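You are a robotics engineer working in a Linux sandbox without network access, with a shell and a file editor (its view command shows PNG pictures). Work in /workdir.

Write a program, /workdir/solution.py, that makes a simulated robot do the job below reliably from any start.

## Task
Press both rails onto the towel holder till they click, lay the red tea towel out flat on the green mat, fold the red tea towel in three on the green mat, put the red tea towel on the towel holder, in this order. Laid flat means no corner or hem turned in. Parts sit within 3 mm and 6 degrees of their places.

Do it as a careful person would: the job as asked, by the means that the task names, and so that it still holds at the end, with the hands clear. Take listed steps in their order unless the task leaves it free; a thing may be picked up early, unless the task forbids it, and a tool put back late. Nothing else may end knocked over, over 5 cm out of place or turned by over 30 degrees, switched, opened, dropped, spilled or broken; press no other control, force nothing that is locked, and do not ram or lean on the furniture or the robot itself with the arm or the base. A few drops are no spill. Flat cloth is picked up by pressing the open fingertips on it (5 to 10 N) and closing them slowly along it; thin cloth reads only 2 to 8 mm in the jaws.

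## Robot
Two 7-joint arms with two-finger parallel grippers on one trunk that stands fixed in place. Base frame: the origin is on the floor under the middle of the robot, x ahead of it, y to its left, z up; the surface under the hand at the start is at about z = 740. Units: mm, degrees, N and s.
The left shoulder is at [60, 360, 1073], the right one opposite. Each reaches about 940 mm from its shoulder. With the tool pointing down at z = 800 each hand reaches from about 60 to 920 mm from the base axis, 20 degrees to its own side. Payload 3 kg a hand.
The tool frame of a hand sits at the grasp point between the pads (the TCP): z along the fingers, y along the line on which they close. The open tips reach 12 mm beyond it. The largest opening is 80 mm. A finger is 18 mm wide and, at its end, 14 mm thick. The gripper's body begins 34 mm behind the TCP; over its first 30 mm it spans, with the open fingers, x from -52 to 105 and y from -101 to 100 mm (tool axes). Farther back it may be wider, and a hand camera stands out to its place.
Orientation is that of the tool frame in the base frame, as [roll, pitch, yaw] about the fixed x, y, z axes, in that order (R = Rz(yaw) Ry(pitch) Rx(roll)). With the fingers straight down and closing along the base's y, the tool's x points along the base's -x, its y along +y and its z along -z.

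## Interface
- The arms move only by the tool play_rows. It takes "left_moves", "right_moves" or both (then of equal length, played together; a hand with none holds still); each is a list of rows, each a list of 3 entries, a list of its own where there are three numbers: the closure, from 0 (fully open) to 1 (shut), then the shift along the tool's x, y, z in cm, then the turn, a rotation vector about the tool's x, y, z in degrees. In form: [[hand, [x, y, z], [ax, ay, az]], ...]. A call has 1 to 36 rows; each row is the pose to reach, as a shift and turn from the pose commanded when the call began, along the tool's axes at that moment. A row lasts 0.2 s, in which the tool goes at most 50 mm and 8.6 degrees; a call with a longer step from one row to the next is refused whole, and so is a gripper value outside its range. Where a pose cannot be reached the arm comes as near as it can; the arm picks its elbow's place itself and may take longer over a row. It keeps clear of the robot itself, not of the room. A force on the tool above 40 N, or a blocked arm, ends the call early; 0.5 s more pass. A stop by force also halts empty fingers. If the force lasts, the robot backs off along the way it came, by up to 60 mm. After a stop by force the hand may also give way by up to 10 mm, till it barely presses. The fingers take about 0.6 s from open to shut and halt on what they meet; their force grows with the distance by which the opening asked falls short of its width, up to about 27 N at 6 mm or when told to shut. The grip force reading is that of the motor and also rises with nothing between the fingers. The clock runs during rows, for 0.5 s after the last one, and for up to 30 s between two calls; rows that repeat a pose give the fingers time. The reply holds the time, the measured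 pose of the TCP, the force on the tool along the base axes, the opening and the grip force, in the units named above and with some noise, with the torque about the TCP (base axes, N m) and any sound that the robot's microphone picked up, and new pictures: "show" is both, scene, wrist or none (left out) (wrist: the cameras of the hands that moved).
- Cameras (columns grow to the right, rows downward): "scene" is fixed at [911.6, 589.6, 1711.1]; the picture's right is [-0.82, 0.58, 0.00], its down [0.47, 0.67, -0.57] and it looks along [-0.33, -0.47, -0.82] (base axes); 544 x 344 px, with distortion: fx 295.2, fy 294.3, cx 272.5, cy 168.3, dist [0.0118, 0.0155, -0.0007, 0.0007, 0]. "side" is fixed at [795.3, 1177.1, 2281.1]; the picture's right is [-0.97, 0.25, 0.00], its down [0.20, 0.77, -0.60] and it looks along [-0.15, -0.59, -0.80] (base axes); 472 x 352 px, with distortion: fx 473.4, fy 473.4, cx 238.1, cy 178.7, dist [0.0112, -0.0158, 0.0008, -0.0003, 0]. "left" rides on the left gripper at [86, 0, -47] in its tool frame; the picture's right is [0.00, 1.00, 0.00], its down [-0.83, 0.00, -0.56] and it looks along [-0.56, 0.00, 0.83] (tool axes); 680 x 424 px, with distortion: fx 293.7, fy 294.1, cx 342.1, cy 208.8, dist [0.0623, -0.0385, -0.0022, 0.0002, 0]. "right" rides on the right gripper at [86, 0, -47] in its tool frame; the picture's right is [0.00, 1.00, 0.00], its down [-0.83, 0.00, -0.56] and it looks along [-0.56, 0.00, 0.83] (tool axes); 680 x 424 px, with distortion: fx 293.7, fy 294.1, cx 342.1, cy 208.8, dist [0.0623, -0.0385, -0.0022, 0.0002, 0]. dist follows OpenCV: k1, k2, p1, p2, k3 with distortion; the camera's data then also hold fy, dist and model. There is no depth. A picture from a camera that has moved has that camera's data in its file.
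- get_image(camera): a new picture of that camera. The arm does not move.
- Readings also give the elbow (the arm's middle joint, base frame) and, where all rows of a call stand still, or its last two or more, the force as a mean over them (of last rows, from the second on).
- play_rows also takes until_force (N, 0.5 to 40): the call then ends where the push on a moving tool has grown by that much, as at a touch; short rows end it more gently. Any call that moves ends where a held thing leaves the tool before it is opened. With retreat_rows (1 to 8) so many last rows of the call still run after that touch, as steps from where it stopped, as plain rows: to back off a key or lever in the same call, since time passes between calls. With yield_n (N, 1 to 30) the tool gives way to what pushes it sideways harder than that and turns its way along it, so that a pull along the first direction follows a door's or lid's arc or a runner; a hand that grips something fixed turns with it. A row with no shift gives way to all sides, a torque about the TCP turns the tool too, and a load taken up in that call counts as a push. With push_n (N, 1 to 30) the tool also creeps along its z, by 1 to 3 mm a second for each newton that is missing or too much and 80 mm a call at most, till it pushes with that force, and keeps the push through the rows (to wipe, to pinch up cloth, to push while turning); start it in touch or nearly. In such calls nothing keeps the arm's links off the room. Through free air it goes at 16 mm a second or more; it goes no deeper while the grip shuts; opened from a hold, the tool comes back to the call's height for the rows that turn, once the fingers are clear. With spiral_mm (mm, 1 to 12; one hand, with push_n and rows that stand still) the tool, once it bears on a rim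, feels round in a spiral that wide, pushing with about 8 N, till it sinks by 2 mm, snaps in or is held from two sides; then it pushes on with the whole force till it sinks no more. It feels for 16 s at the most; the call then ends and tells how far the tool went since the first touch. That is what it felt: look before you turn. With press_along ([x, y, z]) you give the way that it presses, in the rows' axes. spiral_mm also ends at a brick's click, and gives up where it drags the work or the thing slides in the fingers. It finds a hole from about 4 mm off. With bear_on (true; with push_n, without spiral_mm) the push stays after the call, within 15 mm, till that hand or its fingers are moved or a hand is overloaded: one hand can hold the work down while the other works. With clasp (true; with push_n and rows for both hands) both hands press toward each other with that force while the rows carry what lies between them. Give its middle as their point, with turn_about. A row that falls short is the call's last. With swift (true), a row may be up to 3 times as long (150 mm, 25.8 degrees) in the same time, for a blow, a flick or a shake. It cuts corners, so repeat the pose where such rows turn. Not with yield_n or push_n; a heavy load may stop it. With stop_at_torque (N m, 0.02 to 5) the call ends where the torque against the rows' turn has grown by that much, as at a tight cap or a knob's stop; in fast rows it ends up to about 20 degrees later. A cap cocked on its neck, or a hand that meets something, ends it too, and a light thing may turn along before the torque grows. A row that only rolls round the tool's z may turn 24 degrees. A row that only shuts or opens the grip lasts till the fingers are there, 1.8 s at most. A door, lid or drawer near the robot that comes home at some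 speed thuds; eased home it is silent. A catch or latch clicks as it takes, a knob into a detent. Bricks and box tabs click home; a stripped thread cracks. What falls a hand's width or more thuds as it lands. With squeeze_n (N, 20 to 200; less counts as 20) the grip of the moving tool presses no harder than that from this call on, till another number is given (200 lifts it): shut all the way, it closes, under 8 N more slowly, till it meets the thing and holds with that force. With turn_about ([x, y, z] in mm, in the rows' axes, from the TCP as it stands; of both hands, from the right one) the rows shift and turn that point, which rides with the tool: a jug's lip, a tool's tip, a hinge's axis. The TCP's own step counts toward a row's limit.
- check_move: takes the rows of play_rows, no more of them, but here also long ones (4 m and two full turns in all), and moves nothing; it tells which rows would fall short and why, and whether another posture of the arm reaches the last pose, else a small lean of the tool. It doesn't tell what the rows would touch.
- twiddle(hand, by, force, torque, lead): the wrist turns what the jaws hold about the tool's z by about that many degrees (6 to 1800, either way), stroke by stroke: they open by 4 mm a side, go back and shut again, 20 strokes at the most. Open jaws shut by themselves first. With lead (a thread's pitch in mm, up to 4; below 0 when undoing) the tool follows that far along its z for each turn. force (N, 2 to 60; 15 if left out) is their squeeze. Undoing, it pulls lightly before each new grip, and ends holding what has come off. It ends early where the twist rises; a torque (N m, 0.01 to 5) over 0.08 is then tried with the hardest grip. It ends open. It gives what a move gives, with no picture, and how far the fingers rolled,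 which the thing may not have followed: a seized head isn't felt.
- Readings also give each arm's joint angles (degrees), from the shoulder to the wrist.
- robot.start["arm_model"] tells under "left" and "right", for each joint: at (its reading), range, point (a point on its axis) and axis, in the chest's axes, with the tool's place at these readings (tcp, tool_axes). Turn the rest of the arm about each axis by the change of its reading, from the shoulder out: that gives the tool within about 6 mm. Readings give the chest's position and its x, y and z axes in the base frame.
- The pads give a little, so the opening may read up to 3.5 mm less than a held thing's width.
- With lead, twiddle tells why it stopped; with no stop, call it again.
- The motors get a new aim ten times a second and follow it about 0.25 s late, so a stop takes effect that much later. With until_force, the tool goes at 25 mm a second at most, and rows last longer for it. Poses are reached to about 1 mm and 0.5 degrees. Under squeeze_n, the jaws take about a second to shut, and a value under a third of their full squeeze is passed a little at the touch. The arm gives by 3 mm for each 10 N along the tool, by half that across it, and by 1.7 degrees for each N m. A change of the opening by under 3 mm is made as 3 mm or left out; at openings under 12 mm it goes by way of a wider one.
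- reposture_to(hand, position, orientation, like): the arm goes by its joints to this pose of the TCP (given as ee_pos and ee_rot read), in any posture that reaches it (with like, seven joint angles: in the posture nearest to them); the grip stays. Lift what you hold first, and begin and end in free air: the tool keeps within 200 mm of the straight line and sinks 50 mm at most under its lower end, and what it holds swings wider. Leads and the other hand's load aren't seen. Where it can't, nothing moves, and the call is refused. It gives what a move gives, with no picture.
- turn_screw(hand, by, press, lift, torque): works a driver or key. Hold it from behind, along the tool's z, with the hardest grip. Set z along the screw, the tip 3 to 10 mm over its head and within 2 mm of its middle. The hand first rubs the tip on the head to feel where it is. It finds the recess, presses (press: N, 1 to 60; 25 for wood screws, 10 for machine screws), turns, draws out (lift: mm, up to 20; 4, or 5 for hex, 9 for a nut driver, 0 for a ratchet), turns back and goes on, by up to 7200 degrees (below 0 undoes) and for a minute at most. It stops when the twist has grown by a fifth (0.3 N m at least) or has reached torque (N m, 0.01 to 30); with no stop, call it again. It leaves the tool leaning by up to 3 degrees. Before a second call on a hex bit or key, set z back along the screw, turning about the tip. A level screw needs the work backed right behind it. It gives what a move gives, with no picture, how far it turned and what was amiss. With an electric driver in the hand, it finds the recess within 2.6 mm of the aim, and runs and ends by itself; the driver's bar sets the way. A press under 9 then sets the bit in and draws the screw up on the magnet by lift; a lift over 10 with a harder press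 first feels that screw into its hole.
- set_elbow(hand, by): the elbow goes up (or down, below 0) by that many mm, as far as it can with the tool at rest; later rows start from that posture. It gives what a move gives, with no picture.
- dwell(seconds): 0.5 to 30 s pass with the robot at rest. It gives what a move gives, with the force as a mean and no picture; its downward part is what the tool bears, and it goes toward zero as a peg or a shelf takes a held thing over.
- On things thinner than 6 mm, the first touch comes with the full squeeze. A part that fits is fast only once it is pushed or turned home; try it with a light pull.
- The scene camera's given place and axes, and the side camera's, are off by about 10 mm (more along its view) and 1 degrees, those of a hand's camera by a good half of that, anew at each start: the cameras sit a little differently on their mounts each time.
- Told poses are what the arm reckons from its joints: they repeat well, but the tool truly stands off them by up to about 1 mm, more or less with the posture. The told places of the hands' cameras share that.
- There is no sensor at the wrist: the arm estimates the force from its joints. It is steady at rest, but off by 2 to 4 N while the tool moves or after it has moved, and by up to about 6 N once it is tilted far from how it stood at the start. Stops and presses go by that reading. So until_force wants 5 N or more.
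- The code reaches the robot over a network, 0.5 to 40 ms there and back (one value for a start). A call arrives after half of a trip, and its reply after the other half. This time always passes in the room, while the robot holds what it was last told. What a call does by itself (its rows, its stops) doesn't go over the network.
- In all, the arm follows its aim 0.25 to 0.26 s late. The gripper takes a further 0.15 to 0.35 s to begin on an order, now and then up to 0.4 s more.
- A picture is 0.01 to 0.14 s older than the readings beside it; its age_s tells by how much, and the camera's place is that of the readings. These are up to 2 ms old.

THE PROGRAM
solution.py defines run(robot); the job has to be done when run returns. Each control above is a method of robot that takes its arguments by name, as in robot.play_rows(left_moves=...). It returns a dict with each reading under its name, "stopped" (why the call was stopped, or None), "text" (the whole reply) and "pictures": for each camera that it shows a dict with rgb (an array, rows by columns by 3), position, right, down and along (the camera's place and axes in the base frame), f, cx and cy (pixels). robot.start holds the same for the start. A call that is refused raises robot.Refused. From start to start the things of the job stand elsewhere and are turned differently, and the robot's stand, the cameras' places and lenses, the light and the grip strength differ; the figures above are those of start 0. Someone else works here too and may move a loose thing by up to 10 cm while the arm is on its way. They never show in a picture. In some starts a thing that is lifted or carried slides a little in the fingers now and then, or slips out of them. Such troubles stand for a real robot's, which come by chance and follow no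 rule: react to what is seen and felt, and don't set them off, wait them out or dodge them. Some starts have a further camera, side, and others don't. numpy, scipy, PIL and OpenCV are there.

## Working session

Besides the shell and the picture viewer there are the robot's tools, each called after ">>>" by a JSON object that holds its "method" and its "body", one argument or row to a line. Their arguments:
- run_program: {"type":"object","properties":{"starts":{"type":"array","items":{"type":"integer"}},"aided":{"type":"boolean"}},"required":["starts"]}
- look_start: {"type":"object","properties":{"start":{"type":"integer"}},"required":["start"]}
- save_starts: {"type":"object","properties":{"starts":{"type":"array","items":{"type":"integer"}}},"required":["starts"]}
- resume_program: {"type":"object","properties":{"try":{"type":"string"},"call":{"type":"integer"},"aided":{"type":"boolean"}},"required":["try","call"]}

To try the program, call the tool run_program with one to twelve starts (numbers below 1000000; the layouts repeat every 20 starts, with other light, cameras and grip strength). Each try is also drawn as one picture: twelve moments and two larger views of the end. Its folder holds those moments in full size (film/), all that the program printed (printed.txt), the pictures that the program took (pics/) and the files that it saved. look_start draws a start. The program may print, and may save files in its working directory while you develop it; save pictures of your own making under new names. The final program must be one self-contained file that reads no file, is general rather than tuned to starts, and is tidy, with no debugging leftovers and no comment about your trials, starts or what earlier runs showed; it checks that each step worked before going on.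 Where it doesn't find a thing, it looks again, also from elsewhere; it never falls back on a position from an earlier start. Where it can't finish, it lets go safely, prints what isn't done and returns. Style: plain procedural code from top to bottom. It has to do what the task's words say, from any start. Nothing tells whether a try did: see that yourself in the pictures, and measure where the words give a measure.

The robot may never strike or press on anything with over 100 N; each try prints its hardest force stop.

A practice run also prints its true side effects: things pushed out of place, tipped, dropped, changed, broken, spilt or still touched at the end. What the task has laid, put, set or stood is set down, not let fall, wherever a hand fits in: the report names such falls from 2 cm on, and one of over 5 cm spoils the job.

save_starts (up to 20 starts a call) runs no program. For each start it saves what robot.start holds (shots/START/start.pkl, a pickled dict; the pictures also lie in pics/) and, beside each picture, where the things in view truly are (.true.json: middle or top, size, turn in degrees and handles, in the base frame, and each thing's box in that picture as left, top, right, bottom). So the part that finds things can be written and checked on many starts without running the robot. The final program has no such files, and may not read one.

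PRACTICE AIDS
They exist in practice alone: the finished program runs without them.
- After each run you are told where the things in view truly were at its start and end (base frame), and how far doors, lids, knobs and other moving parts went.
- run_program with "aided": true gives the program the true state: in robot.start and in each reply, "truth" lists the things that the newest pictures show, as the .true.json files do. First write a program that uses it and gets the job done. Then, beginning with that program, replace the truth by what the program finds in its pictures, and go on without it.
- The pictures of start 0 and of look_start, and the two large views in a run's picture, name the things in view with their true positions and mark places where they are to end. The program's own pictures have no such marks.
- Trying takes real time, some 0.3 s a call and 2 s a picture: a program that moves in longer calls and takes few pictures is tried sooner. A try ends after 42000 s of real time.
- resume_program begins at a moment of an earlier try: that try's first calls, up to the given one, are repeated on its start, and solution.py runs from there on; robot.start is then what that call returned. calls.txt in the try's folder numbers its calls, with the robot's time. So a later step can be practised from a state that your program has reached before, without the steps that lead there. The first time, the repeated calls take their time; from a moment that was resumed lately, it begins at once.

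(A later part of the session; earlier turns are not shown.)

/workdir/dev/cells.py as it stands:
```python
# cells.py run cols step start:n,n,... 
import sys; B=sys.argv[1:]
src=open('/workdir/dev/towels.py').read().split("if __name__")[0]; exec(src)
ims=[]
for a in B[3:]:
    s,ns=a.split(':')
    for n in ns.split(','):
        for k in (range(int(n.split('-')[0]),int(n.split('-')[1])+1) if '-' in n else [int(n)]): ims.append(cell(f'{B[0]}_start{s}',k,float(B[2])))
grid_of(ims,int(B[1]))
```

```bash
cd /workdir; cat > dev/rough.py <<'E'
import glob,re,sys,ast,numpy as np
for run in sys.argv[1:]:
  for f in sorted(glob.glob('/workdir/runs/%s_*/log.txt'%run)):
    L=open(f).read().splitlines(); ph=None; ev=[]
    for l in L:
        m=re.search(r'photo v(\d+) \w+ call \d+ ([\d.]+) (\[.*\])',l)
        if m: ph=(int(m.group(1)),float(m.group(2)),np.array(ast.literal_eval(m.group(3))))
        if '< look_at_towel' in l: ev.append(('look',ph))
        if '> open_out' in l: ev.append(('O',ph))
        if '> lay_flat' in l: ev.append(('F',ph))
        if '> pinch' in l and ph:
            sp=re.findall(r'(left|right):\(\[([-\d.]+), ([-\d.]+)\] ([-\d.]+)\)',l)
            s=''
            for h,x,y,yaw in sp:
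                d=np.linalg.norm(ph[2][:,:2]-[float(x),float(y)],axis=1); s+=' %s c%d d%3d'%(h[0],d.argmin(),d.min())
            ev.append(('p',s))
        if '< pinch' in l: ev.append(('w',l.split('pinch')[1]))
    line=''; name=f.split('/')[-2]; prev=None
    for k,v in ev:
        if k=='look':
            if prev and prev[1]<0.63 and line: print(name,'%d:%.2f'%prev[:2],line,'-> %d:%.2f'%v[:2])
            prev=v; line=''
        elif k in 'OF': line+=' '+k
        elif k=='p': line+=' |'+v
        elif k=='w':
            t=v.split(); line+=(' !' if t[0]=='False' else '')+' w'+'/'.join(x for x in t[2:] if float(x)<10)
E
python3 dev/rough.py 050 054 | grep ' F' | cut -c1-130
```

```text
050_start61 16:0.49  | l c2 d 57 r c1 d 45 w2.9/3.6 F -> 19:0.77
050_start63 16:0.57  | l c1 d 54 r c3 d 44 w3.5 F -> 19:0.52
050_start63 19:0.52  | l c0 d 66 r c2 d 44 w6.2 F -> 22:0.48
050_start63 25:0.48  | l c1 d 58 r c2 d 47 w2.9/3.5 F -> 28:0.68
050_start65 18:0.56  | l c0 d 39 r c3 d 39 w3.6/2.6 F -> 21:0.69
050_start67 26:0.52  | l c2 d 38 r c1 d 64 w2.4/4.1 F -> 29:0.62
050_start67 29:0.62  | l c3 d 50 r c1 d 57 w2.4/2.7 F -> 32:0.52
050_start67 34:0.58  | l c2 d 38 r c1 d 45 w3.0/3.5 F -> 37:0.90
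050_start68 16:0.52  | l c2 d 42 r c1 d 74 w2.5/2.7 F -> 19:0.88
050_start71 17:0.54  | l c2 d 45 r c1 d 66 w2.9/2.2 F -> 20:0.74
050_start72 17:0.52  | l c2 d 45 r c1 d 66 w2.9 F -> 20:0.70
050_start72 25:0.56  | l c3 d 42 r c0 d 82 w2.6/4.3 F -> 28:0.38
050_start72 30:0.42  | l c1 d 47 r c3 d 36 w3.1 F -> 33:0.40
050_start72 33:0.40  | l c1 d 12 r c2 d 44 w4.6/2.9 F -> 36:0.60
050_start72 38:0.44  | l c3 d 34 r c0 d 52 w5.3/3.1 F -> 41:0.43
050_start72 41:0.43  | l c2 d 46 r c0 d 49 w2.4/2.2 F -> 44:0.65
050_start74 19:0.50  | l c2 d 66 r c1 d 38 w4.2 F -> 22:0.75
050_start75 19:0.48  | l c1 d 46 r c3 d 82 w3.0/2.6 F -> 22:0.57
050_start75 22:0.57  | l c1 d 64 r c2 d 43 w2.6/3.0 F -> 25:0.44
050_start75 29:0.51  | l c2 d 43 r c1 d 50 w3.0/4.4 F -> 32:0.75
050_start76 17:0.55  | l c2 d 43 r c1 d 48 w2.5/3.2 F -> 20:0.82
050_start76 38:0.62  | l c2 d 44 r c1 d 48 w3.2/3.2 F -> 41:0.91
050_start77 35:0.50  | l c1 d 45 r c3 d 43 w2.4/3.8 F -> 38:0.61
050_start77 38:0.61  | l c0 d 41 r c3 d 50 w2.4/6.3 F -> 41:0.67
050_start77 51:0.53  | l c0 d 38 r c2 d 42 w7.3/9.4 F -> 55:0.19
050_start78 19:0.46  | l c1 d 46 r c2 d 44 w2.4/3.0 F -> 22:0.42
050_start78 31:0.48  | l c3 d 23 r c0 d 46 w5.1/2.7 F -> 34:0.43
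050_start78 37:0.35  | l c1 d 64 r c2 d 45 w4.1/3.0 F -> 40:0.62
050_start78 40:0.62  | l c0 d 31 r c2 d 25 w3.2/1.9 F -> 43:0.60
050_start78 47:0.48  | l c2 d 52 r c0 d 61 w3.8/8.1 F -> 50:0.49
054_start80 16:0.51  | l c1 d 77 r c2 d 43 w3.4/2.7 F -> 20:0.50
054_start80 20:0.50  | l c0 d 85 r c3 d 47 w4.6/2.4 F -> 24:0.37
054_start80 26:0.57  | l c0 d 40 r c3 d 54 w3.4/2.7 F -> 30:0.67
054_start80 42:0.57  | l c2 d 42 r c1 d 36 w3.1/3.1 F -> 46:0.71
054_start81 16:0.56  | l c2 d 46 r c1 d 45 w2.6/2.9 F -> 20:0.79
054_start82 16:0.52  | l c2 d 41 r c1 d 79 w2.8/2.8 F -> 20:0.83
054_start82 46:0.40  | l c3 d 15 r c1 d 22 w4.3/3.7 F -> 50:0.50
054_start83 37:0.48  | l c2 d 36 r c0 d 44 w4.0/2.9 F -> 41:0.43
054_start83 44:0.40  | l c0 d 51 r c3 d 42 w5.4/2.9 F -> 48:0.34
054_start84 16:0.43  | l c3 d 73 r c0 d 47 w3.7/2.5 F -> 20:0.33
054_start84 20:0.33  | l c3 d 16 r c1 d 55 w1.6/4.0 F -> 23:0.43
054_start84 26:0.39  | l c2 d 30 r c0 d 57 w3.4/3.4 F -> 30:0.29
054_start84 38:0.37  | l c2 d 16 r c0 d 29 w3.1/4.3 F -> 42:0.38
054_start84 49:0.52  | l c2 d 47 r c1 d 31 w3.1/9.9 F -> 52:0.61
054_start84 52:0.61  | l c3 d 46 r c0 d 38 w2.8/2.5 F -> 55:0.76
054_start86 18:0.51  | l c2 d 45 r c1 d 88 w3.1/4.2 F -> 22:0.50
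054_start86 22:0.50  | l c2 d 45 r c0 d 81 w4.4 F -> 26:0.38
054_start86 31:0.44  | l c2 d 31 r c0 d 43 w4.9/2.6 F -> 35:0.51
054_start86 35:0.51  | l c2 d 23 r c1 d 44 w4.4/6.2 F -> 38:0.45
054_start86 41:0.39  | l c1 d 48 r c2 d 47 w2.9/2.6 F -> 45:0.42
054_start86 45:0.42  | l c1 d 37 r c2 d 50 w2.9/2.9 F -> 48:0.36
054_start88 16:0.54  | l c2 d 42 r c1 d 62 w2.5/3.5 F -> 20:0.55
054_start88 20:0.55  | l c3 d 42 r c0 d 61 w2.5/5.0 F -> 23:0.49
054_start89 25:0.56  | l c1 d 58 r c2 d 47 w3.1/3.1 F -> 28:0.71
054_start90 21:0.55  | l c0 d 45 r c3 d 42 w4.3/2.5 F -> 25:0.63
054_start90 38:0.54  | l c2 d 43 r c1 d 63 w2.9/4.2 F -> 42:0.56
054_start90 42:0.56  | l c3 d 43 r c1 d 90 w2.5/3.6 F -> 46:0.43
054_start93 16:0.51  | l c2 d 43 r c1 d 70 w2.9/9.3 F -> 20:0.70
054_start94 19:0.51  | l c3 d 58 r c0 d 47 w2.2/2.5 F -> 23:0.40
054_start94 33:0.62  | l c2 d 60 r c1 d 50 w2.5/2.9 F -> 37:0.50
054_start94 37:0.50  | l c2 d 55 r c1 d 44 w3.3/4.0 F -> 41:0.38
054_start94 43:0.50  | l c3 d 46 r c1 d 98 w2.7/5.2 F -> 47:0.56
054_start94 47:0.56  | l c2 d 40 r c1 d 78 w2.9/4.8 F -> 51:0.39
054_start99 16:0.27  | l c1 d 43 r c3 d 49 w6.2/3.1 F -> 20:0.30
054_start99 25:0.48  | l c0 d 59 r c3 d 46 w3.6/3.1 F -> 29:0.55
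054_start99 32:0.46  | l c2 d 86 r c0 d 38 w3.4 F -> 36:0.44
054_start99 39:0.42  | l c2 d 62 r c1 d 27 w3.4/4.9 F -> 43:0.32
```

```bash
cd /workdir; python3 dev/cells.py 054 4 1.9 86:41,45,48,26 94:19,23,33,37,41,43,47,51 84:16,20 99:39,43
```

```text
(no output)
```

View /tmp/a.png

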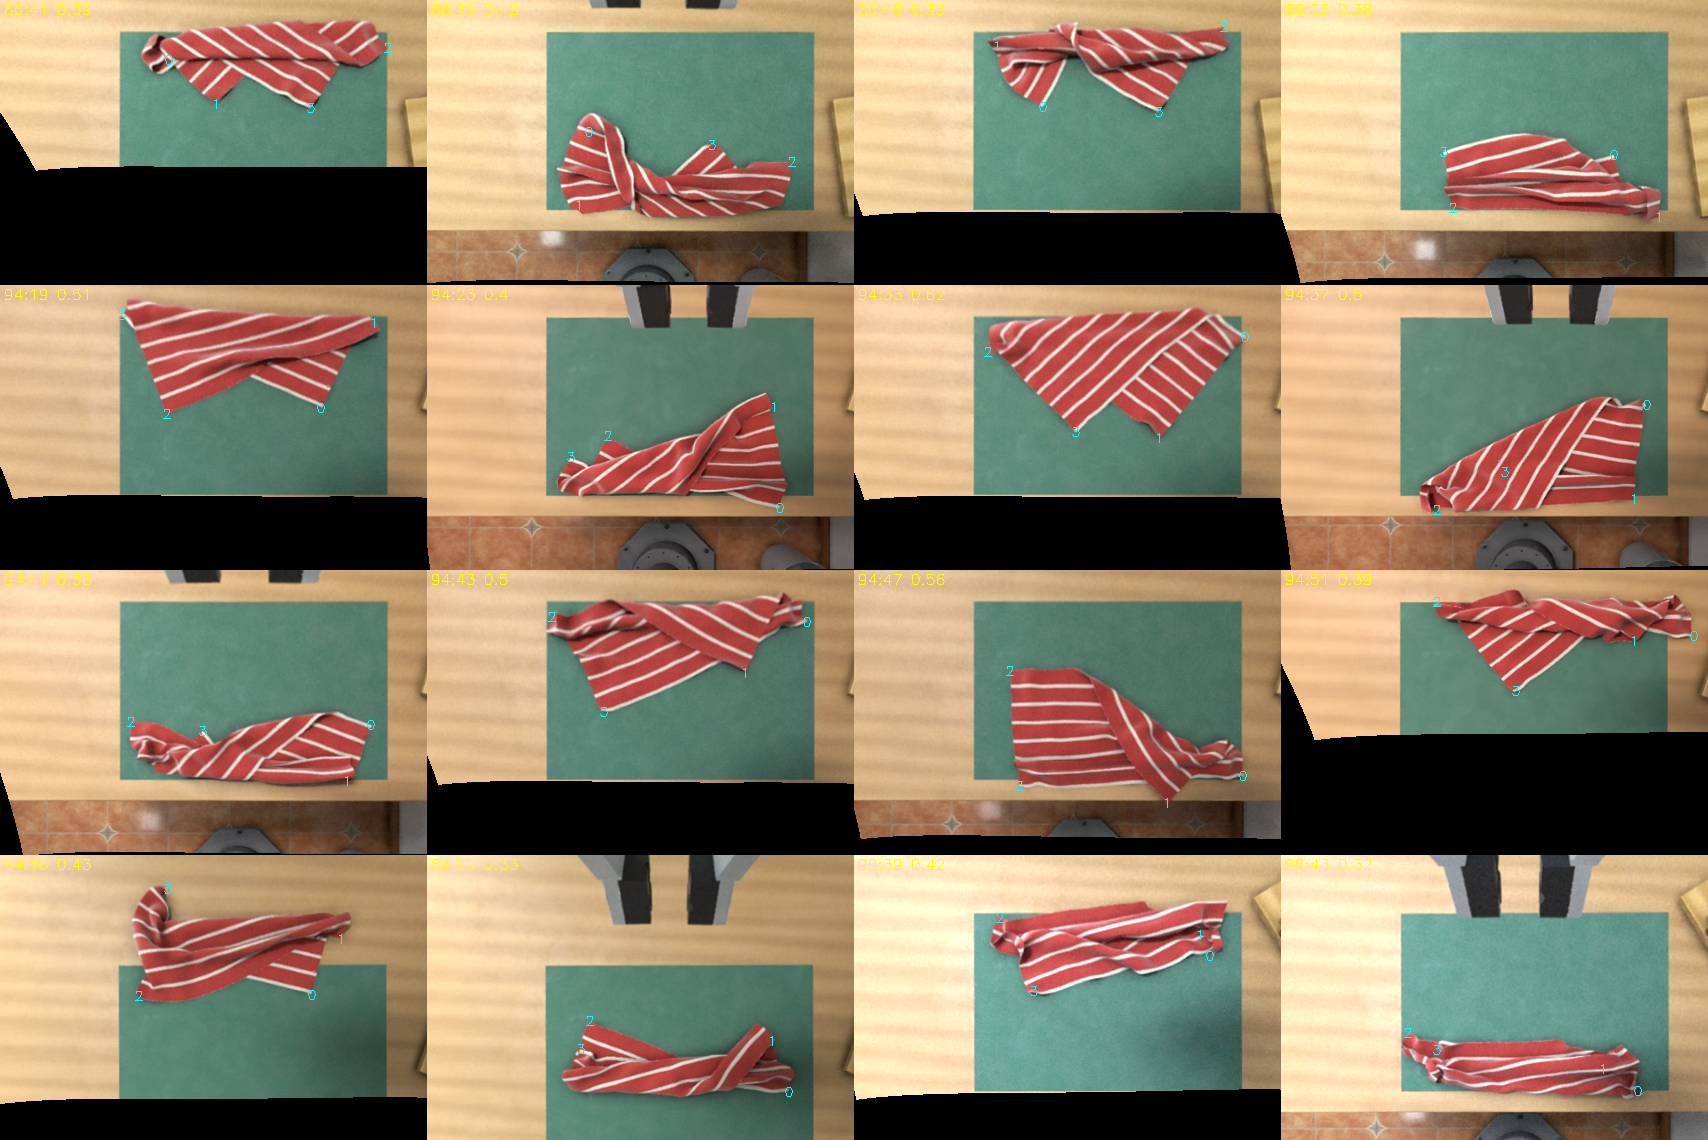

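```bash
cd /workdir; python3 dev/rough.py 054 | grep ' O' | cut -c1-130; python3 dev/cells.py 054 5 2.3 88:23,25,26,27,28,29,31,32,33,34,35 90:25,26,27,29,30 99:15,16,23,24
```

```text
054_start80 14:0.21  O | l c1 d 42 w6.5 | r c3 d 36 w6.3/2.0 -> 16:0.51
054_start80 24:0.37  O | l c1 d 48 w3.9 | r c3 d 28 w3.7/2.9 -> 26:0.57
054_start80 38:0.43  O | l c3 d 39 ! w0.0 | l c3 d 44 ! w0.0 | l c3 d 76 w2.0 | r c1 d 12 w2.0/3.7 -> 42:0.57
054_start81 14:0.25  O | l c3 d 38 w3.5 | r c0 d 26 w3.5 -> 16:0.56
054_start82 14:0.23  O | l c3 d 34 w4.0 | r c1 d 41 w3.7/2.8 -> 16:0.52
054_start82 37:0.33  O | r c2 d 59 w4.3 -> 38:0.17
054_start82 42:0.17  O | l c1 d 50 w7.8 | r c3 d  0 w7.1/2.2 -> 44:0.33
054_start82 44:0.33  O | l c2 d 88 w3.1 | r c1 d 53 w2.2/2.5 -> 46:0.40
054_start83 14:0.22  O -> 16:0.22
054_start83 16:0.22  O -> 18:0.22
054_start83 18:0.22  O -> 20:0.22
054_start83 20:0.22  O -> 22:0.22
054_start83 22:0.22  O -> 24:0.22
054_start83 24:0.22  O | l c3 d 46 w4.0 | r c0 d 35 w4.0/2.9 -> 26:0.35
054_start83 28:0.36  O | l c0 d 31 ! w0.0 | l c0 d 27 w2.5 | r c3 d  9 ! w2.5/0.0 | r c3 d 20 w2.5/3.2 -> 33:0.19
054_start83 33:0.19  O | l c3 d  8 w4.3 | r c1 d 39 w4.0/2.5 -> 35:0.31
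054_start83 35:0.31  O | l c3 d 26 w6.8 | r c1 d 44 w6.5/3.2 -> 37:0.48
054_start83 41:0.43  O | l c0 d 52 w3.2 | r c2 d 44 w3.2/2.9 -> 44:0.40
054_start84 14:0.25  O | l c3 d 74 w3.4 | r c1 d 44 w3.4/3.1 -> 16:0.43
054_start84 23:0.43  O | l c2 d 44 w4.0 | r c0 d 26 w4.0/4.0 -> 26:0.39
054_start84 30:0.29  O | l c0 d 39 ! w | l c0 d 33 ! w | l c1 d 43 ! w0.0 -> 35:0.29
054_start84 35:0.29  O | l c3 d 26 w3.1 | r c1 d 37 w3.1/4.3 -> 38:0.37
054_start84 42:0.38  O | l c0 d 28 ! w | l c0 d 28 ! w | l c0 d 27 ! w -> 47:0.38
054_start84 47:0.38  O | l c3 d 34 w2.8 | r c1 d 43 w2.8/2.8 -> 49:0.52
054_start86 16:0.23  O | l c3 d 40 w3.9 | r c1 d 43 w3.9/3.1 -> 18:0.51
054_start86 26:0.38  O | l c3 d 36 ! w0.0 | l c3 d 50 w2.6 | r c0 d 33 w2.6/2.9 -> 29:0.55
054_start86 29:0.55  O | l c2 d145 w1.8 | r c0 d 23 w1.8/2.9 -> 31:0.44
054_start86 38:0.45  O | l c0 d 48 w2.3 | r c2 d 42 w2.3/2.9 -> 41:0.39
054_start88 14:0.24  O | l c3 d 42 w3.2 | r c1 d 38 w3.2/3.0 -> 16:0.54
054_start88 23:0.49  O | l c2 d 38 w3.0 | r c1 d 23 w3.0/3.8 -> 26:0.42
054_start88 26:0.42  O | l c2 d 63 w3.5 | r c0 d 31 w3.5/3.5 -> 28:0.45
054_start88 28:0.45  O | l c2 d 49 w5.2 | r c1 d  3 w5.0/3.2 -> 31:0.21
054_start88 31:0.21  O | l c1 d 19 w2.8 | r c2 d 15 w2.8 -> 33:0.37
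054_start88 33:0.37  O | l c1 d  8 w3.0 | r c2 d 52 w2.8/3.5 -> 35:0.34
054_start89 21:0.25  O | l c0 d 40 w | r c1 d 24 w3.1 -> 23:0.39
054_start89 23:0.39  O | l c1 d 40 w2.5 | r c3 d 37 w2.5/3.1 -> 25:0.56
054_start90 13:0.24  O | l c0 d 57 w6.4 | r c1 d 40 ! w6.2 | r c1 d 41 ! w6.2 | r c1 d 57 ! w6.2 -> 19:0.25
054_start90 19:0.25  O | l c1 d 33 w2.7 | r c2 d 41 w2.7/3.4 -> 21:0.55
054_start90 27:0.33  O | l c1 d 41 w2.4 | r c3 d 41 w2.4/2.9 -> 30:0.31
054_start90 30:0.31  O | l c2 d 44 w2.2 | r c0 d 58 ! w2.2 | r c0 d 53 ! w2.2 | r c2 d 59 ! w2.2 -> 36:0.22
054_start90 36:0.22  O | l c3 d114 w2.9 | r c1 d 42 w2.9/2.9 -> 38:0.54
054_start90 46:0.43  O | l c0 d 40 w2.9 | r c2 d 39 w2.9/2.9 -> 48:0.58
054_start93 14:0.27  O | l c3 d 30 w4.5 | r c1 d 43 w4.3/3.7 -> 16:0.51
054_start94 17:0.24  O | l c3 d 37 w4.0 | r c1 d 40 w4.0/3.1 -> 19:0.51
054_start94 23:0.40  O | l c0 d 41 ! w | l c0 d 44 ! w | l c0 d 60 ! w -> 28:0.40
054_start94 28:0.40  O | l c1 d 45 w2.5 | r c2 d 28 w2.4/3.0 -> 31:0.55
054_start94 31:0.55  O | l c2 d 42 w3.0 | r c0 d 54 w3.0/5.2 -> 33:0.62
054_start94 41:0.38  O | l c2 d 44 w3.6 | r c1 d 39 w3.6/2.9 -> 43:0.50
054_start94 51:0.39  O | l c2 d 42 w2.9 | r c0 d 42 w2.7/2.5 -> 53:0.55
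054_start99 14:0.25  O | l c1 d 40 w7.0 | r c3 d 40 w6.8/2.9 -> 16:0.27
054_start99 20:0.30  O | r c2 d 38 w2.6 -> 21:0.25
054_start99 21:0.25  O | l c1 d 53 w3.4 | r c3 d 39 w3.4/3.4 -> 23:0.34
054_start99 23:0.34  O | l c0 d  9 w2.6 | r c2 d 29 w2.6/2.9 -> 25:0.48
054_start99 29:0.55  O | l c2 d 22 w3.1 | r c0 d 56 w3.1/3.1 -> 32:0.46
054_start99 36:0.44  O | l c2 d 45 ! w0.0 | l c2 d 44 w3.4 | r c0 d 36 w3.4/4.4 -> 39:0.42
```

View /tmp/a.png

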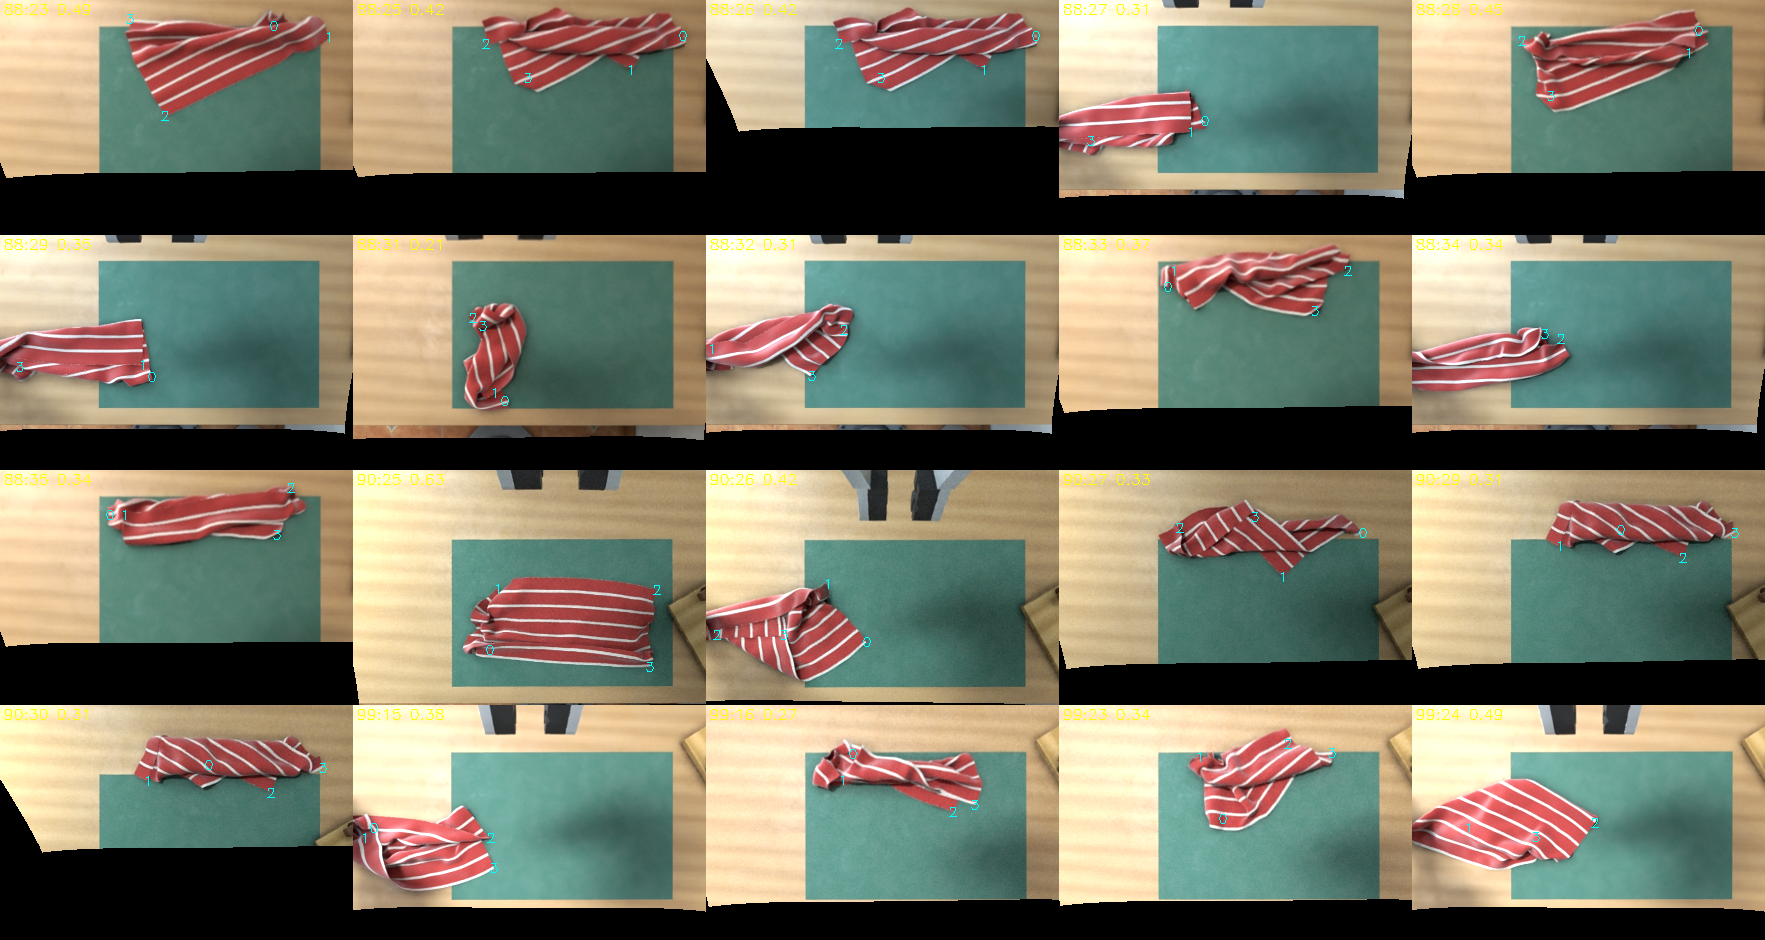

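```bash
cd /workdir; A=$(python3 dev/rough.py 050 | grep ' O |.*| r' | sed -E 's/^050_start([0-9]+).*-> ([0-9]+):.*/\1:\2/' | tr '\n' ' '); echo $A; python3 dev/cells.py 050 7 3.0 $A
```

```text
61:16 63:16 63:25 65:16 65:18 65:50 65:52 65:54 67:16 67:18 67:20 67:22 67:24 67:26 67:34 68:16 71:17 72:17 72:25 72:30 72:38 74:17 74:19 75:19 75:27 75:29 76:17 76:36 76:38 76:55 77:35 77:46 77:49 77:51 77:58 78:19 78:26 78:31 78:37 78:47 78:53
```

View /tmp/a.png

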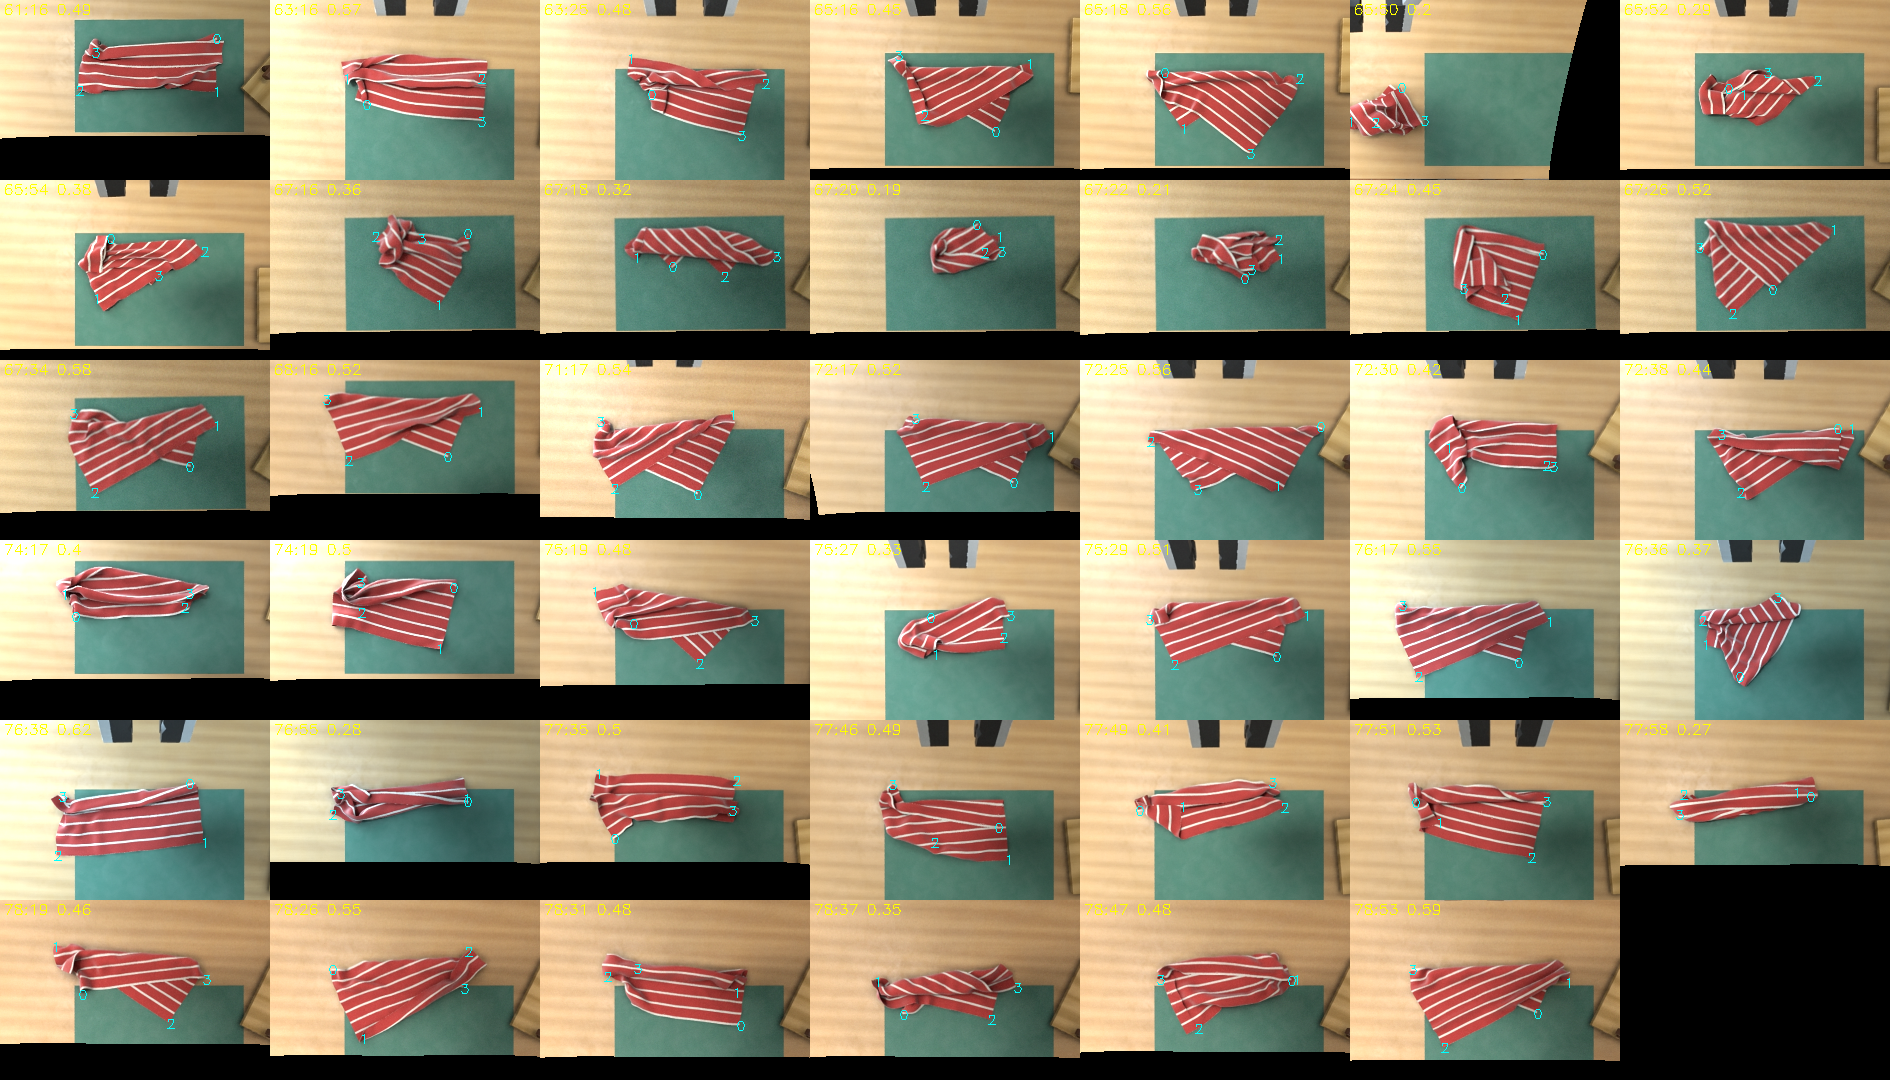

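```bash
cd /workdir; cat > dev/spans.py <<'E'
import glob,re,sys,ast,numpy as np
for f in sys.argv[1:]:
    L=open('/workdir/runs/%s/log.txt'%f).read(); L=L[L.find('look_at_towel'):]
    rows=[(int(a),float(b),np.array(ast.literal_eval(c))) for a,b,c in re.findall(r'photo v(\d+) \w+ call \d+ ([\d.]+) (\[.*\])',L)]
    print(f); print(' v ',' '.join('%3d'%r[0] for r in rows))
    for i,j in ((0,1),(2,3)): print('%d-%d'%(i,j),' '.join('%3d'%np.linalg.norm(r[2][i]-r[2][j]) for r in rows))
E
python3 dev/spans.py 054_start88 054_start86 054_start84 054_start83 054_start90 054_start94 054_start99 050_start77 050_start78 050_start67 050_start72 050_start65
```

```text
054_start88
 v   13  14  15  16  17  18  19  20  21  22  23  24  25  26  27  28  29  30  31  32  33  34  35  36
0-1  90  90 136 166  98  98 136 136 108 108 137  57 144 144  40  61  35  29  29  58  43  40  42  51
2-3 191 191  30 213 231 231 246 246 229 229 235 185 124 124 158 142  95  33  33 129 120  54 113 114
054_start86
 v   15  16  17  18  19  20  21  22  23  24  25  26  27  28  29  30  31  32  33  34  35  36  37  38  39  40  41  42  43  44  45  46  47  48  49
0-1  96  96 144 189 147 148 144 144 136 136 145 145 145  71 119  62 122 197 197 199 199 182 182 187 178 122 122 117 117 140 140 146 146 144 140
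2-3 175 175  45 203 205 205 203 203  96  96 108 108 128  83  91  98  74  42  42  34  34  33  33  21 141 185 185 189 189 156 156 203 202 203 103
054_start84
 v   13  14  15  16  17  18  19  20  21  22  23  24  25  26  27  28  29  30  31  32  33  34  35  36  37  38  39  40  41  42  43  44  45  46  47  48  49  50  51  52  53  54  55  56  57  58  59  60  61
0-1  85  85 111 118  87  87 104 104  85  85 102  49  39  39  48  49  55  55  55  55  55  55  55  71  20  20  44  44  36  36  36  36  36  36  36 196 225 134 134 118 201 201 212 178 178 205 205 254 251
2-3 106 106  81 211  63  63  55  55 207 207 211  31  67  67  55  55  52  52  52  52  52  52  52  45  41  41 108 108 111 111 111 111 111 111 111 171 239 155 155 165 208 208 211 169 169 171 171 167 162
054_start83
 v   13  14  15  16  17  18  19  20  21  22  23  24  25  26  27  28  29  30  31  32  33  34  35  36  37  38  39  40  41  42  43  44  45  46  47  48  49
0-1  85  85  85  85  85  85  85  85  85  85  85  85  71  70  70  69  69 195 196  62  62  60  48 124 254 201 202 199 199  83 103 103  52  52  70  70 165
2-3 172 172 172 172 172 172 172 172 172 172 172 172  79  73  63  78  79  84  82  44  44  96  28  40  25  17  17  22  22 103 170 170 138 138 148 148 182
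054_start90
 v   13  14  15  16  17  18  19  20  21  22  23  24  25  26  27  28  29  30  31  32  33  34  35  36  37  38  39  40  41  42  43  44  45  46  47  48
0-1 109 110 110 110 110 111 111  25  85 139 139 143 143 159 209 263 146 146 138 138 138 138 138 138 112 262 255 255 262 262 206 206 212 212 225 220
2-3 185  58  59  59  59  55  55 157 232 153 153 178 178 154 175 145 132 132  88  88  88  88  86  86  90 166 203 203 211 211 146 145 150 150 204 229
054_start94
 v   16  17  18  19  20  21  22  23  24  25  26  27  28  29  30  31  32  33  34  35  36  37  38  39  40  41  42  43  44  45  46  47  48  49  50  51  52  53  54  55
0-1 101 101 139 189 172 172 192 192 192 192 192 192 192 213  55  55 236 252 177 177 180 180 101 101 115 115  55 153 143 142 153 153 111 111 113 113 106 254 191 190
2-3 184 184  43 206  82  82  81  81  81  81  81  81  81  71 232 232 221 226 141 141 148 148 135 135 137 137 110 204 209 209 219 219 222 222 226 226  67 187 180 181
054_start99
 v   13  14  15  16  17  18  19  20  21  22  23  24  25  26  27  28  29  30  31  32  33  34  35  36  37  38  39  40  41  42  43  44
0-1  89  89  30  65 133 132 128 128 124 176 153 153 135  63  63  56  56  77  93  93 127 127 122 122 122 139  44  57  57  80  80 205
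2-3 173 173  70  53 183 183 130 130 137 101 103 137 233 151 151 150 150 157 208 208 150 150 186 186 167 129 154  48  48  64  64 119
050_start77
 v   31  32  33  34  35  36  37  38  39  40  41  42  43  44  45  46  47  48  49  50  51  52  53  54  55  56  57  58  59
0-1 106 106  52 198 198 202 202 235 231 231 274 190 190 251 217 100  97 121 132  80  94  92  92 104 104  99  43  43  94
2-3 155 155  31  92  92  74  74 100  30  30  63  46  46  89 154 216 220  84  80 112 172  16  16  44  44  43  62  62 152
050_start78
 v   15  16  17  18  19  20  21  22  23  24  25  26  27  28  29  30  31  32  33  34  35  36  37  38  39  40  41  42  43  44  45  46  47  48  49  50  51  52  53  54  55
0-1  93  93  41 164 164 173 173 148 147  27 228 228 214 214  24 100 100 152 152 188  94 129 129  55  54  65  97  97 123 123  12  15  15  80  80  92 157 131 131 153 153
2-3 188 188 206 170 170 201 202 222 223  72 112 112 109 109  78  94  94  86  85  81 117 125 125 144 145 171 109 109 134 134 183 189 189 222 223 261 112 252 252 227 227
050_start67
 v   13  14  15  16  17  18  19  20  21  22  23  24  25  26  27  28  29  30  31  32  33  34  35  36  37
0-1  91  91 114 229 183 112  51  76 120 124  67 207 147 255 243 243 239 234 234 265  84 146 206 206 225
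2-3 168 168 163 140 157 167  75  54 103 122 172 129 166 219 229 229 275 164 164 187  25 246 232 232 267
050_start72
 v   13  14  15  16  17  18  19  20  21  22  23  24  25  26  27  28  29  30  31  32  33  34  35  36  37  38  39  40  41  42  43  44  45  46  47  48  49  50  51  52  53  54
0-1 106 106  93 176 176  47  47  84 107 107  76 184 218 145 145 150  95 128 112 112 104  80  80 119  44  41 101 101 101  59  59  58 176 176 191 212 212 269 197 197 202 204
2-3 163 163  96 207 207 231 231 270 201 201 248 168 202 161 161 170  56  25 173 173 149 195 195 263 180 185 138 138 199 197 197 230 131 131 125 142 142 197 135 135 141 141
050_start65
 v   13  14  15  16  17  18  19  20  21  22  23  24  25  26  27  28  29  30  31  32  33  34  35  36  37  38  39  40  41  42  43  44  45  46  47  48  49  50  51  52  53  54  55  56
0-1  92  92 179 228  68 178  74  74 157 203 203 258 273 266 207 207 240 266 205 205 262 271 274 274 274 246 246 246 101 101 101 101 183 183 183 183 184 184 105  50 125 185 135 135
2-3 180 180 125 196 144 268 215 215 210 185 185 215 262 263 196 196 264 271 210 210 214 267 268 268 268 253 253 253  61  61  61  61 145 145 145 145 145 145  81 151 109 156 210 210
```

```bash
cd /workdir; for r in 84 90 94; do echo == $r; grep -B4 '< pinch False' runs/054_start$r/log.txt | cut -c1-270 | grep -v '^--' | grep -v 'photo' | head -24; done; grep STOP /dev/null; grep -h 'stopped' runs/054_start{82,83,88,94}/log.txt | grep -v until_force | cut -c1-250
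```

```text
== 84
 278.4 3113   > open_out ({xy:[428.3, -107.9] opened:0.26 cut_off:False} 2)
 278.4 3113     > grip_tip (left {xy:[428.3, -107.9] opened:0.26 cut_off:False} [469.3, -279.4])
 278.4 3114       > pinch ({left:([455.8, -268.9] -12.4)})
 280.2 3121         ! call 137 {} l [483.2, -190.6, 975.1] F[0.4, -0.5, -0.9] w56.1 miss 149 stopped in row 6 (right hand): the force on the tool passed its limit at 40 N (the reading ['left hand out of reach, approached as far as the arm can: row 6 (row 6: the arm woul
 280.2 3121       < pinch False w 56.1 13.6
 283.5 3136       ! call 140 {} l [476.6, -194.7, 1046.6] F[0.8, -0.7, 0.1] w60.8 miss 106 stopped in row 3 (left hand): the force on the tool passed its limit at 55 N (the readings ['left hand out of reach, approached as far as the arm can: row 2 (row 2: the arm would 
 283.5 3138       > pinch ({left:([440.8, -271.9] -27.4)})
 284.8 3144         ! call 142 {} l [477.9, -210.8, 984.8] F[4.9, 4.4, -0.2] w62.6 miss 152 stopped in row 4 (left hand): the force on the tool passed its limit at 40 N (the readings ['left hand out of reach, approached as far as the arm can: row 4 (row 4: the arm would
 284.8 3144       < pinch False w 62.6 13.6
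 287.7 3159       > pinch ({left:([415.3, -265.9] -27.4)})
 291.3 3175         ! call 147 {} l [415.3, -242.0, 849.9] F[1.2, 0.0, -2.3] w67.6 r [440.2, -375.8, 1029.6] F[1.3, 1.3, 0.2] w13.6 miss 24  ['left hand out of reach, approached as far as the arm can: row 15 (row 15: the arm would meet the other arm; short by 22.0 mm an
 292.0 3179         ! call 148 {} l [415.6, -241.7, 850.4] F[0.6, 0.1, -3.2] w67.6 miss 97  ['left hand out of reach, approached as far as the arm can: row 1 (row 1: the arm would meet the other arm; short by 35.0 mm and 0.0 degrees)']
 295.5 3192         ! call 149 {'push_n': 8} l [415.2, -242.2, 816.0] F[-0.6, -0.1, -0.7] w0.0 miss 34  []
 296.5 3196       < pinch False w 0.0 13.6
 393.9 4229   > open_out ({xy:[455.1, -106.9] opened:0.34 cut_off:False} 4)
 393.9 4229     > grip_tip (left {xy:[455.1, -106.9] opened:0.34 cut_off:False} [423.5, -345.4])
 393.9 4229       > pinch ({left:([424.3, -318.4] -107.7)})
 395.8 4234         ! call 199 {} l [480.5, -188.0, 1024.9] F[-1.8, 2.1, 1.1] w56.4 miss 225  ['left hand out of reach, approached as far as the arm can: row 6 (row 6: the arm would meet the other arm; short by 15.0 mm and 5.0 degrees)']
 395.8 4234       < pinch False w 56.4 14.3
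 399.5 4244       ! call 202 {} l [480.1, -188.2, 1048.5] F[0.4, -0.7, -0.6] w13.6 miss 134  ['left hand out of reach, approached as far as the arm can: row 1 (row 1: the arm would meet the other arm; short by 22.0 mm and 7.0 degrees)']
 399.5 4245       > pinch ({left:([427.3, -313.9] -92.8)})
 400.9 4249         ! call 204 {} l [480.1, -188.2, 1048.5] F[0.4, -0.7, -0.6] w61.7 miss 240  ['left hand out of reach, approached as far as the arm can: row 1 (row 1: the arm would meet the other arm; short by 30.0 mm and 7.0 degrees)']
 400.9 4249       < pinch False w 61.7 14.3
 403.7 4256       ! call 207 {} l [481.0, -187.9, 1049.1] F[-0.7, -1.0, -0.2] w13.6 miss 135  ['left hand out of reach, approached as far as the arm can: row 1 (row 1: the arm would meet the other arm; short by 22.0 mm and 7.0 degrees)']
== 90
  93.9  553     > grip_tip (right {xy:[473.3, 364.8] opened:0.20 cut_off:False} [425.4, 237.5])
  93.9  553       > pinch ({right:([453.8, 263.0] 103.6)})
  96.8  588         ! call 52 {} r [478.0, 206.7, 900.4] F[-0.8, 0.4, 2.4] w55.9 miss 79  ['right hand out of reach, approached as far as the arm can: row 11 (row 11: the arm would meet the other arm; short by 6.0 mm and 2.0 degrees)']
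  96.8  588       < pinch False w 6.2 55.9
 100.6  662       ! call 55 {} r [464.7, 219.3, 987.8] F[-1.2, 0.3, 1.0] w14.0 miss 144  ['right hand out of reach, approached as far as the arm can: row 2 (row 2: the arm would meet the other arm; short by 8.0 mm and 4.0 degrees)']
 100.6  664       > pinch ({right:([450.8, 267.5] 73.6)})
 102.2  695         ! call 57 {} r [464.8, 219.3, 986.9] F[-1.3, 0.3, 1.4] w62.3 miss 145  ['right hand out of reach, approached as far as the arm can: row 1 (row 1: the arm would meet the other arm; short by 35.0 mm and 2.0 degrees)']
 102.2  695       < pinch False w 6.2 62.3
 105.6  760       ! call 60 {} r [464.9, 219.7, 994.0] F[-0.9, 1.1, 2.2] w13.6 miss 138  ['right hand out of reach, approached as far as the arm can: row 1 (row 1: the arm would meet the other arm; short by 14.0 mm and 7.0 degrees)']
 105.6  764       > pinch ({right:([453.8, 285.5] 88.6)})
 107.0  793         ! call 62 {} r [464.9, 219.7, 994.1] F[-0.9, 1.1, 2.1] w68.3 miss 158  ['right hand out of reach, approached as far as the arm can: row 1 (row 1: the arm would meet the other arm; short by 39.0 mm and 5.0 degrees)']
 107.0  793       < pinch False w 6.2 68.3
 342.7 3959     > grip_tip (right {xy:[486.9, 330.7] opened:0.21 cut_off:False} [563.4, 206.0])
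 342.7 3959       > pinch ({right:([542.3, 242.0] 33.3)})
 345.0 3987         ! call 159 {} r [545.2, 216.7, 876.8] F[0.1, 0.5, 0.2] w55.6 miss 36  ['right hand out of reach, approached as far as the arm can: row 8 (row 8: the arm would meet the other arm; short by 36.0 mm and 5.0 degrees)']
 345.0 3987       < pinch False w 2.2 55.6
 348.2 4020       ! call 162 {} r [545.3, 216.4, 877.3] F[0.1, 1.1, -0.1] w14.4 miss 229  ['right hand out of reach, approached as far as the arm can: row 1 (row 1: the arm would meet the other arm; short by 38.0 mm and 5.0 degrees)']
 348.2 4022       > pinch ({right:([546.8, 239.0] 33.2)})
 349.8 4037         ! call 164 {} r [545.3, 216.4, 877.3] F[0.1, 1.0, 0.0] w61.6 miss 35  ['right hand out of reach, approached as far as the arm can: row 1 (row 1: the arm would meet the other arm; short by 17.0 mm and 2.0 degrees)']
 349.8 4037       < pinch False w 2.2 61.6
 352.5 4063       ! call 167 {} r [545.3, 216.4, 877.3] F[0.2, 1.1, -0.1] w14.3 miss 241  ['right hand out of reach, approached as far as the arm can: row 1 (row 1: the arm would meet the other arm; short by 40.0 mm and 5.0 degrees)']
 352.5 4064       > pinch ({right:([540.8, 252.5] 33.2)})
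 354.1 4080         ! call 169 {} r [545.3, 216.4, 877.3] F[0.1, 1.1, -0.1] w68.0 miss 44  ['right hand out of reach, approached as far as the arm can: row 1 (row 1: the arm would meet the other arm; short by 22.0 mm and 4.0 degrees)']
 354.1 4080       < pinch False w 2.2 68.0
== 94
 206.1 1600   > open_out ({xy:[514.4, -131.1] opened:0.37 cut_off:False} 1)
 206.1 1600     > grip_tip (left {xy:[514.4, -131.1] opened:0.37 cut_off:False} [427.3, -290.2])
 206.1 1600       > pinch ({left:([466.6, -287.2] -90.5)})
 210.6 1615         ! call 98 {} l [466.6, -194.2, 847.6] F[-1.3, -2.3, -0.1] w56.1 r [440.4, -384.6, 1029.9] F[3.0, -1.5, 1.9] w14.2 miss 93 stopped in row 19 (left hand): the arm was blocked (arm near the other arm); the commanded ['left hand out of reach, approached 
 210.6 1615       < pinch False w 56.1 14.2
 214.6 1628       ! call 101 {} l [462.5, -208.3, 952.7] F[-2.5, -1.3, 0.0] w14.2 miss 141  ['left hand out of reach, approached as far as the arm can: row 3 (row 3: the arm would meet the other arm; short by 6.0 mm and 3.0 degrees)']
 214.6 1629       > pinch ({left:([465.1, -273.7] -150.3)})
 216.1 1635         ! call 103 {} l [462.9, -229.0, 921.1] F[-0.5, -1.9, -0.1] w61.5 miss 83  ['left hand out of reach, approached as far as the arm can: row 4 (row 4: the arm would meet the other arm; short by 11.0 mm and 7.0 degrees)']
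 216.1 1635       < pinch False w 61.5 14.2
 219.1 1645       ! call 106 {} l [463.0, -228.8, 931.8] F[1.4, 0.6, 0.0] w14.4 miss 165  ['left hand out of reach, approached as far as the arm can: row 1 (row 1: the arm would meet the other arm; short by 14.0 mm and 8.0 degrees)']
 219.1 1647       > pinch ({left:([478.6, -264.7] -90.3)})
 220.9 1652         ! call 108 {} l [462.9, -228.8, 931.8] F[1.4, 0.8, 0.1] w68.5 miss 90  ['left hand out of reach, approached as far as the arm can: row 1 (row 1: the arm would meet the other arm; short by 45.0 mm and 3.0 degrees)']
 220.9 1652       < pinch False w 68.5 14.2
 473.6 4346         ! call 211 {'push_n': 8} l [508.3, -159.3, 757.3] F[0.2, -0.1, 0.7] w13.3 miss 2 stopped in row 8 (left hand): the held thing left the tool; the commanded pose is now the  []
 190.4 1476     ! call 98 {'push_n': 8} l [717.2, 240.7, 758.7] F[-2.0, -0.5, 3.7] w21.2 r [671.8, -136.5, 757.3] F[-0.8, 0.9, 2.1] w23.0 miss 2 stopped in row 7 (left hand): the held thing left the tool; the commanded pose is now the  []
 187.1 1610     ! call 88 {'push_n': 8} l [635.9, 38.9, 754.4] F[-1.0, 0.7, 1.5] w33.2 r [500.3, -270.3, 757.2] F[-0.5, 1.2, 3.5] w32.5 miss 2 stopped in row 6 (right hand): the held thing left the tool; the commanded pose is now the []
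 443.2 4813         ! call 190 {'push_n': 8} l [764.0, 102.7, 756.5] F[-1.3, 0.2, 2.1] w9.5 miss 1 stopped in row 8 (left hand): the held thing left the tool; the commanded pose is now the  []
  24.8   88     ! call 17 {} r [713.8, -329.0, 823.0] F[0.2, 0.4, 0.4] w0.0 miss 29 stopped in row 4 (right hand): the held thing left the tool; the commanded pose is now the []
 210.6 1615         ! call 98 {} l [466.6, -194.2, 847.6] F[-1.3, -2.3, -0.1] w56.1 r [440.4, -384.6, 1029.9] F[3.0, -1.5, 1.9] w14.2 miss 93 stopped in row 19 (left hand): the arm was blocked (arm near the other arm); the commanded ['left hand out o
 325.9 2999         ! call 149 {'push_n': 8} r [656.6, 40.3, 755.2] F[0.6, 0.6, 3.5] w9.8 miss 2 stopped in row 8 (right hand): the held thing left the tool; the commanded pose is now the []
```

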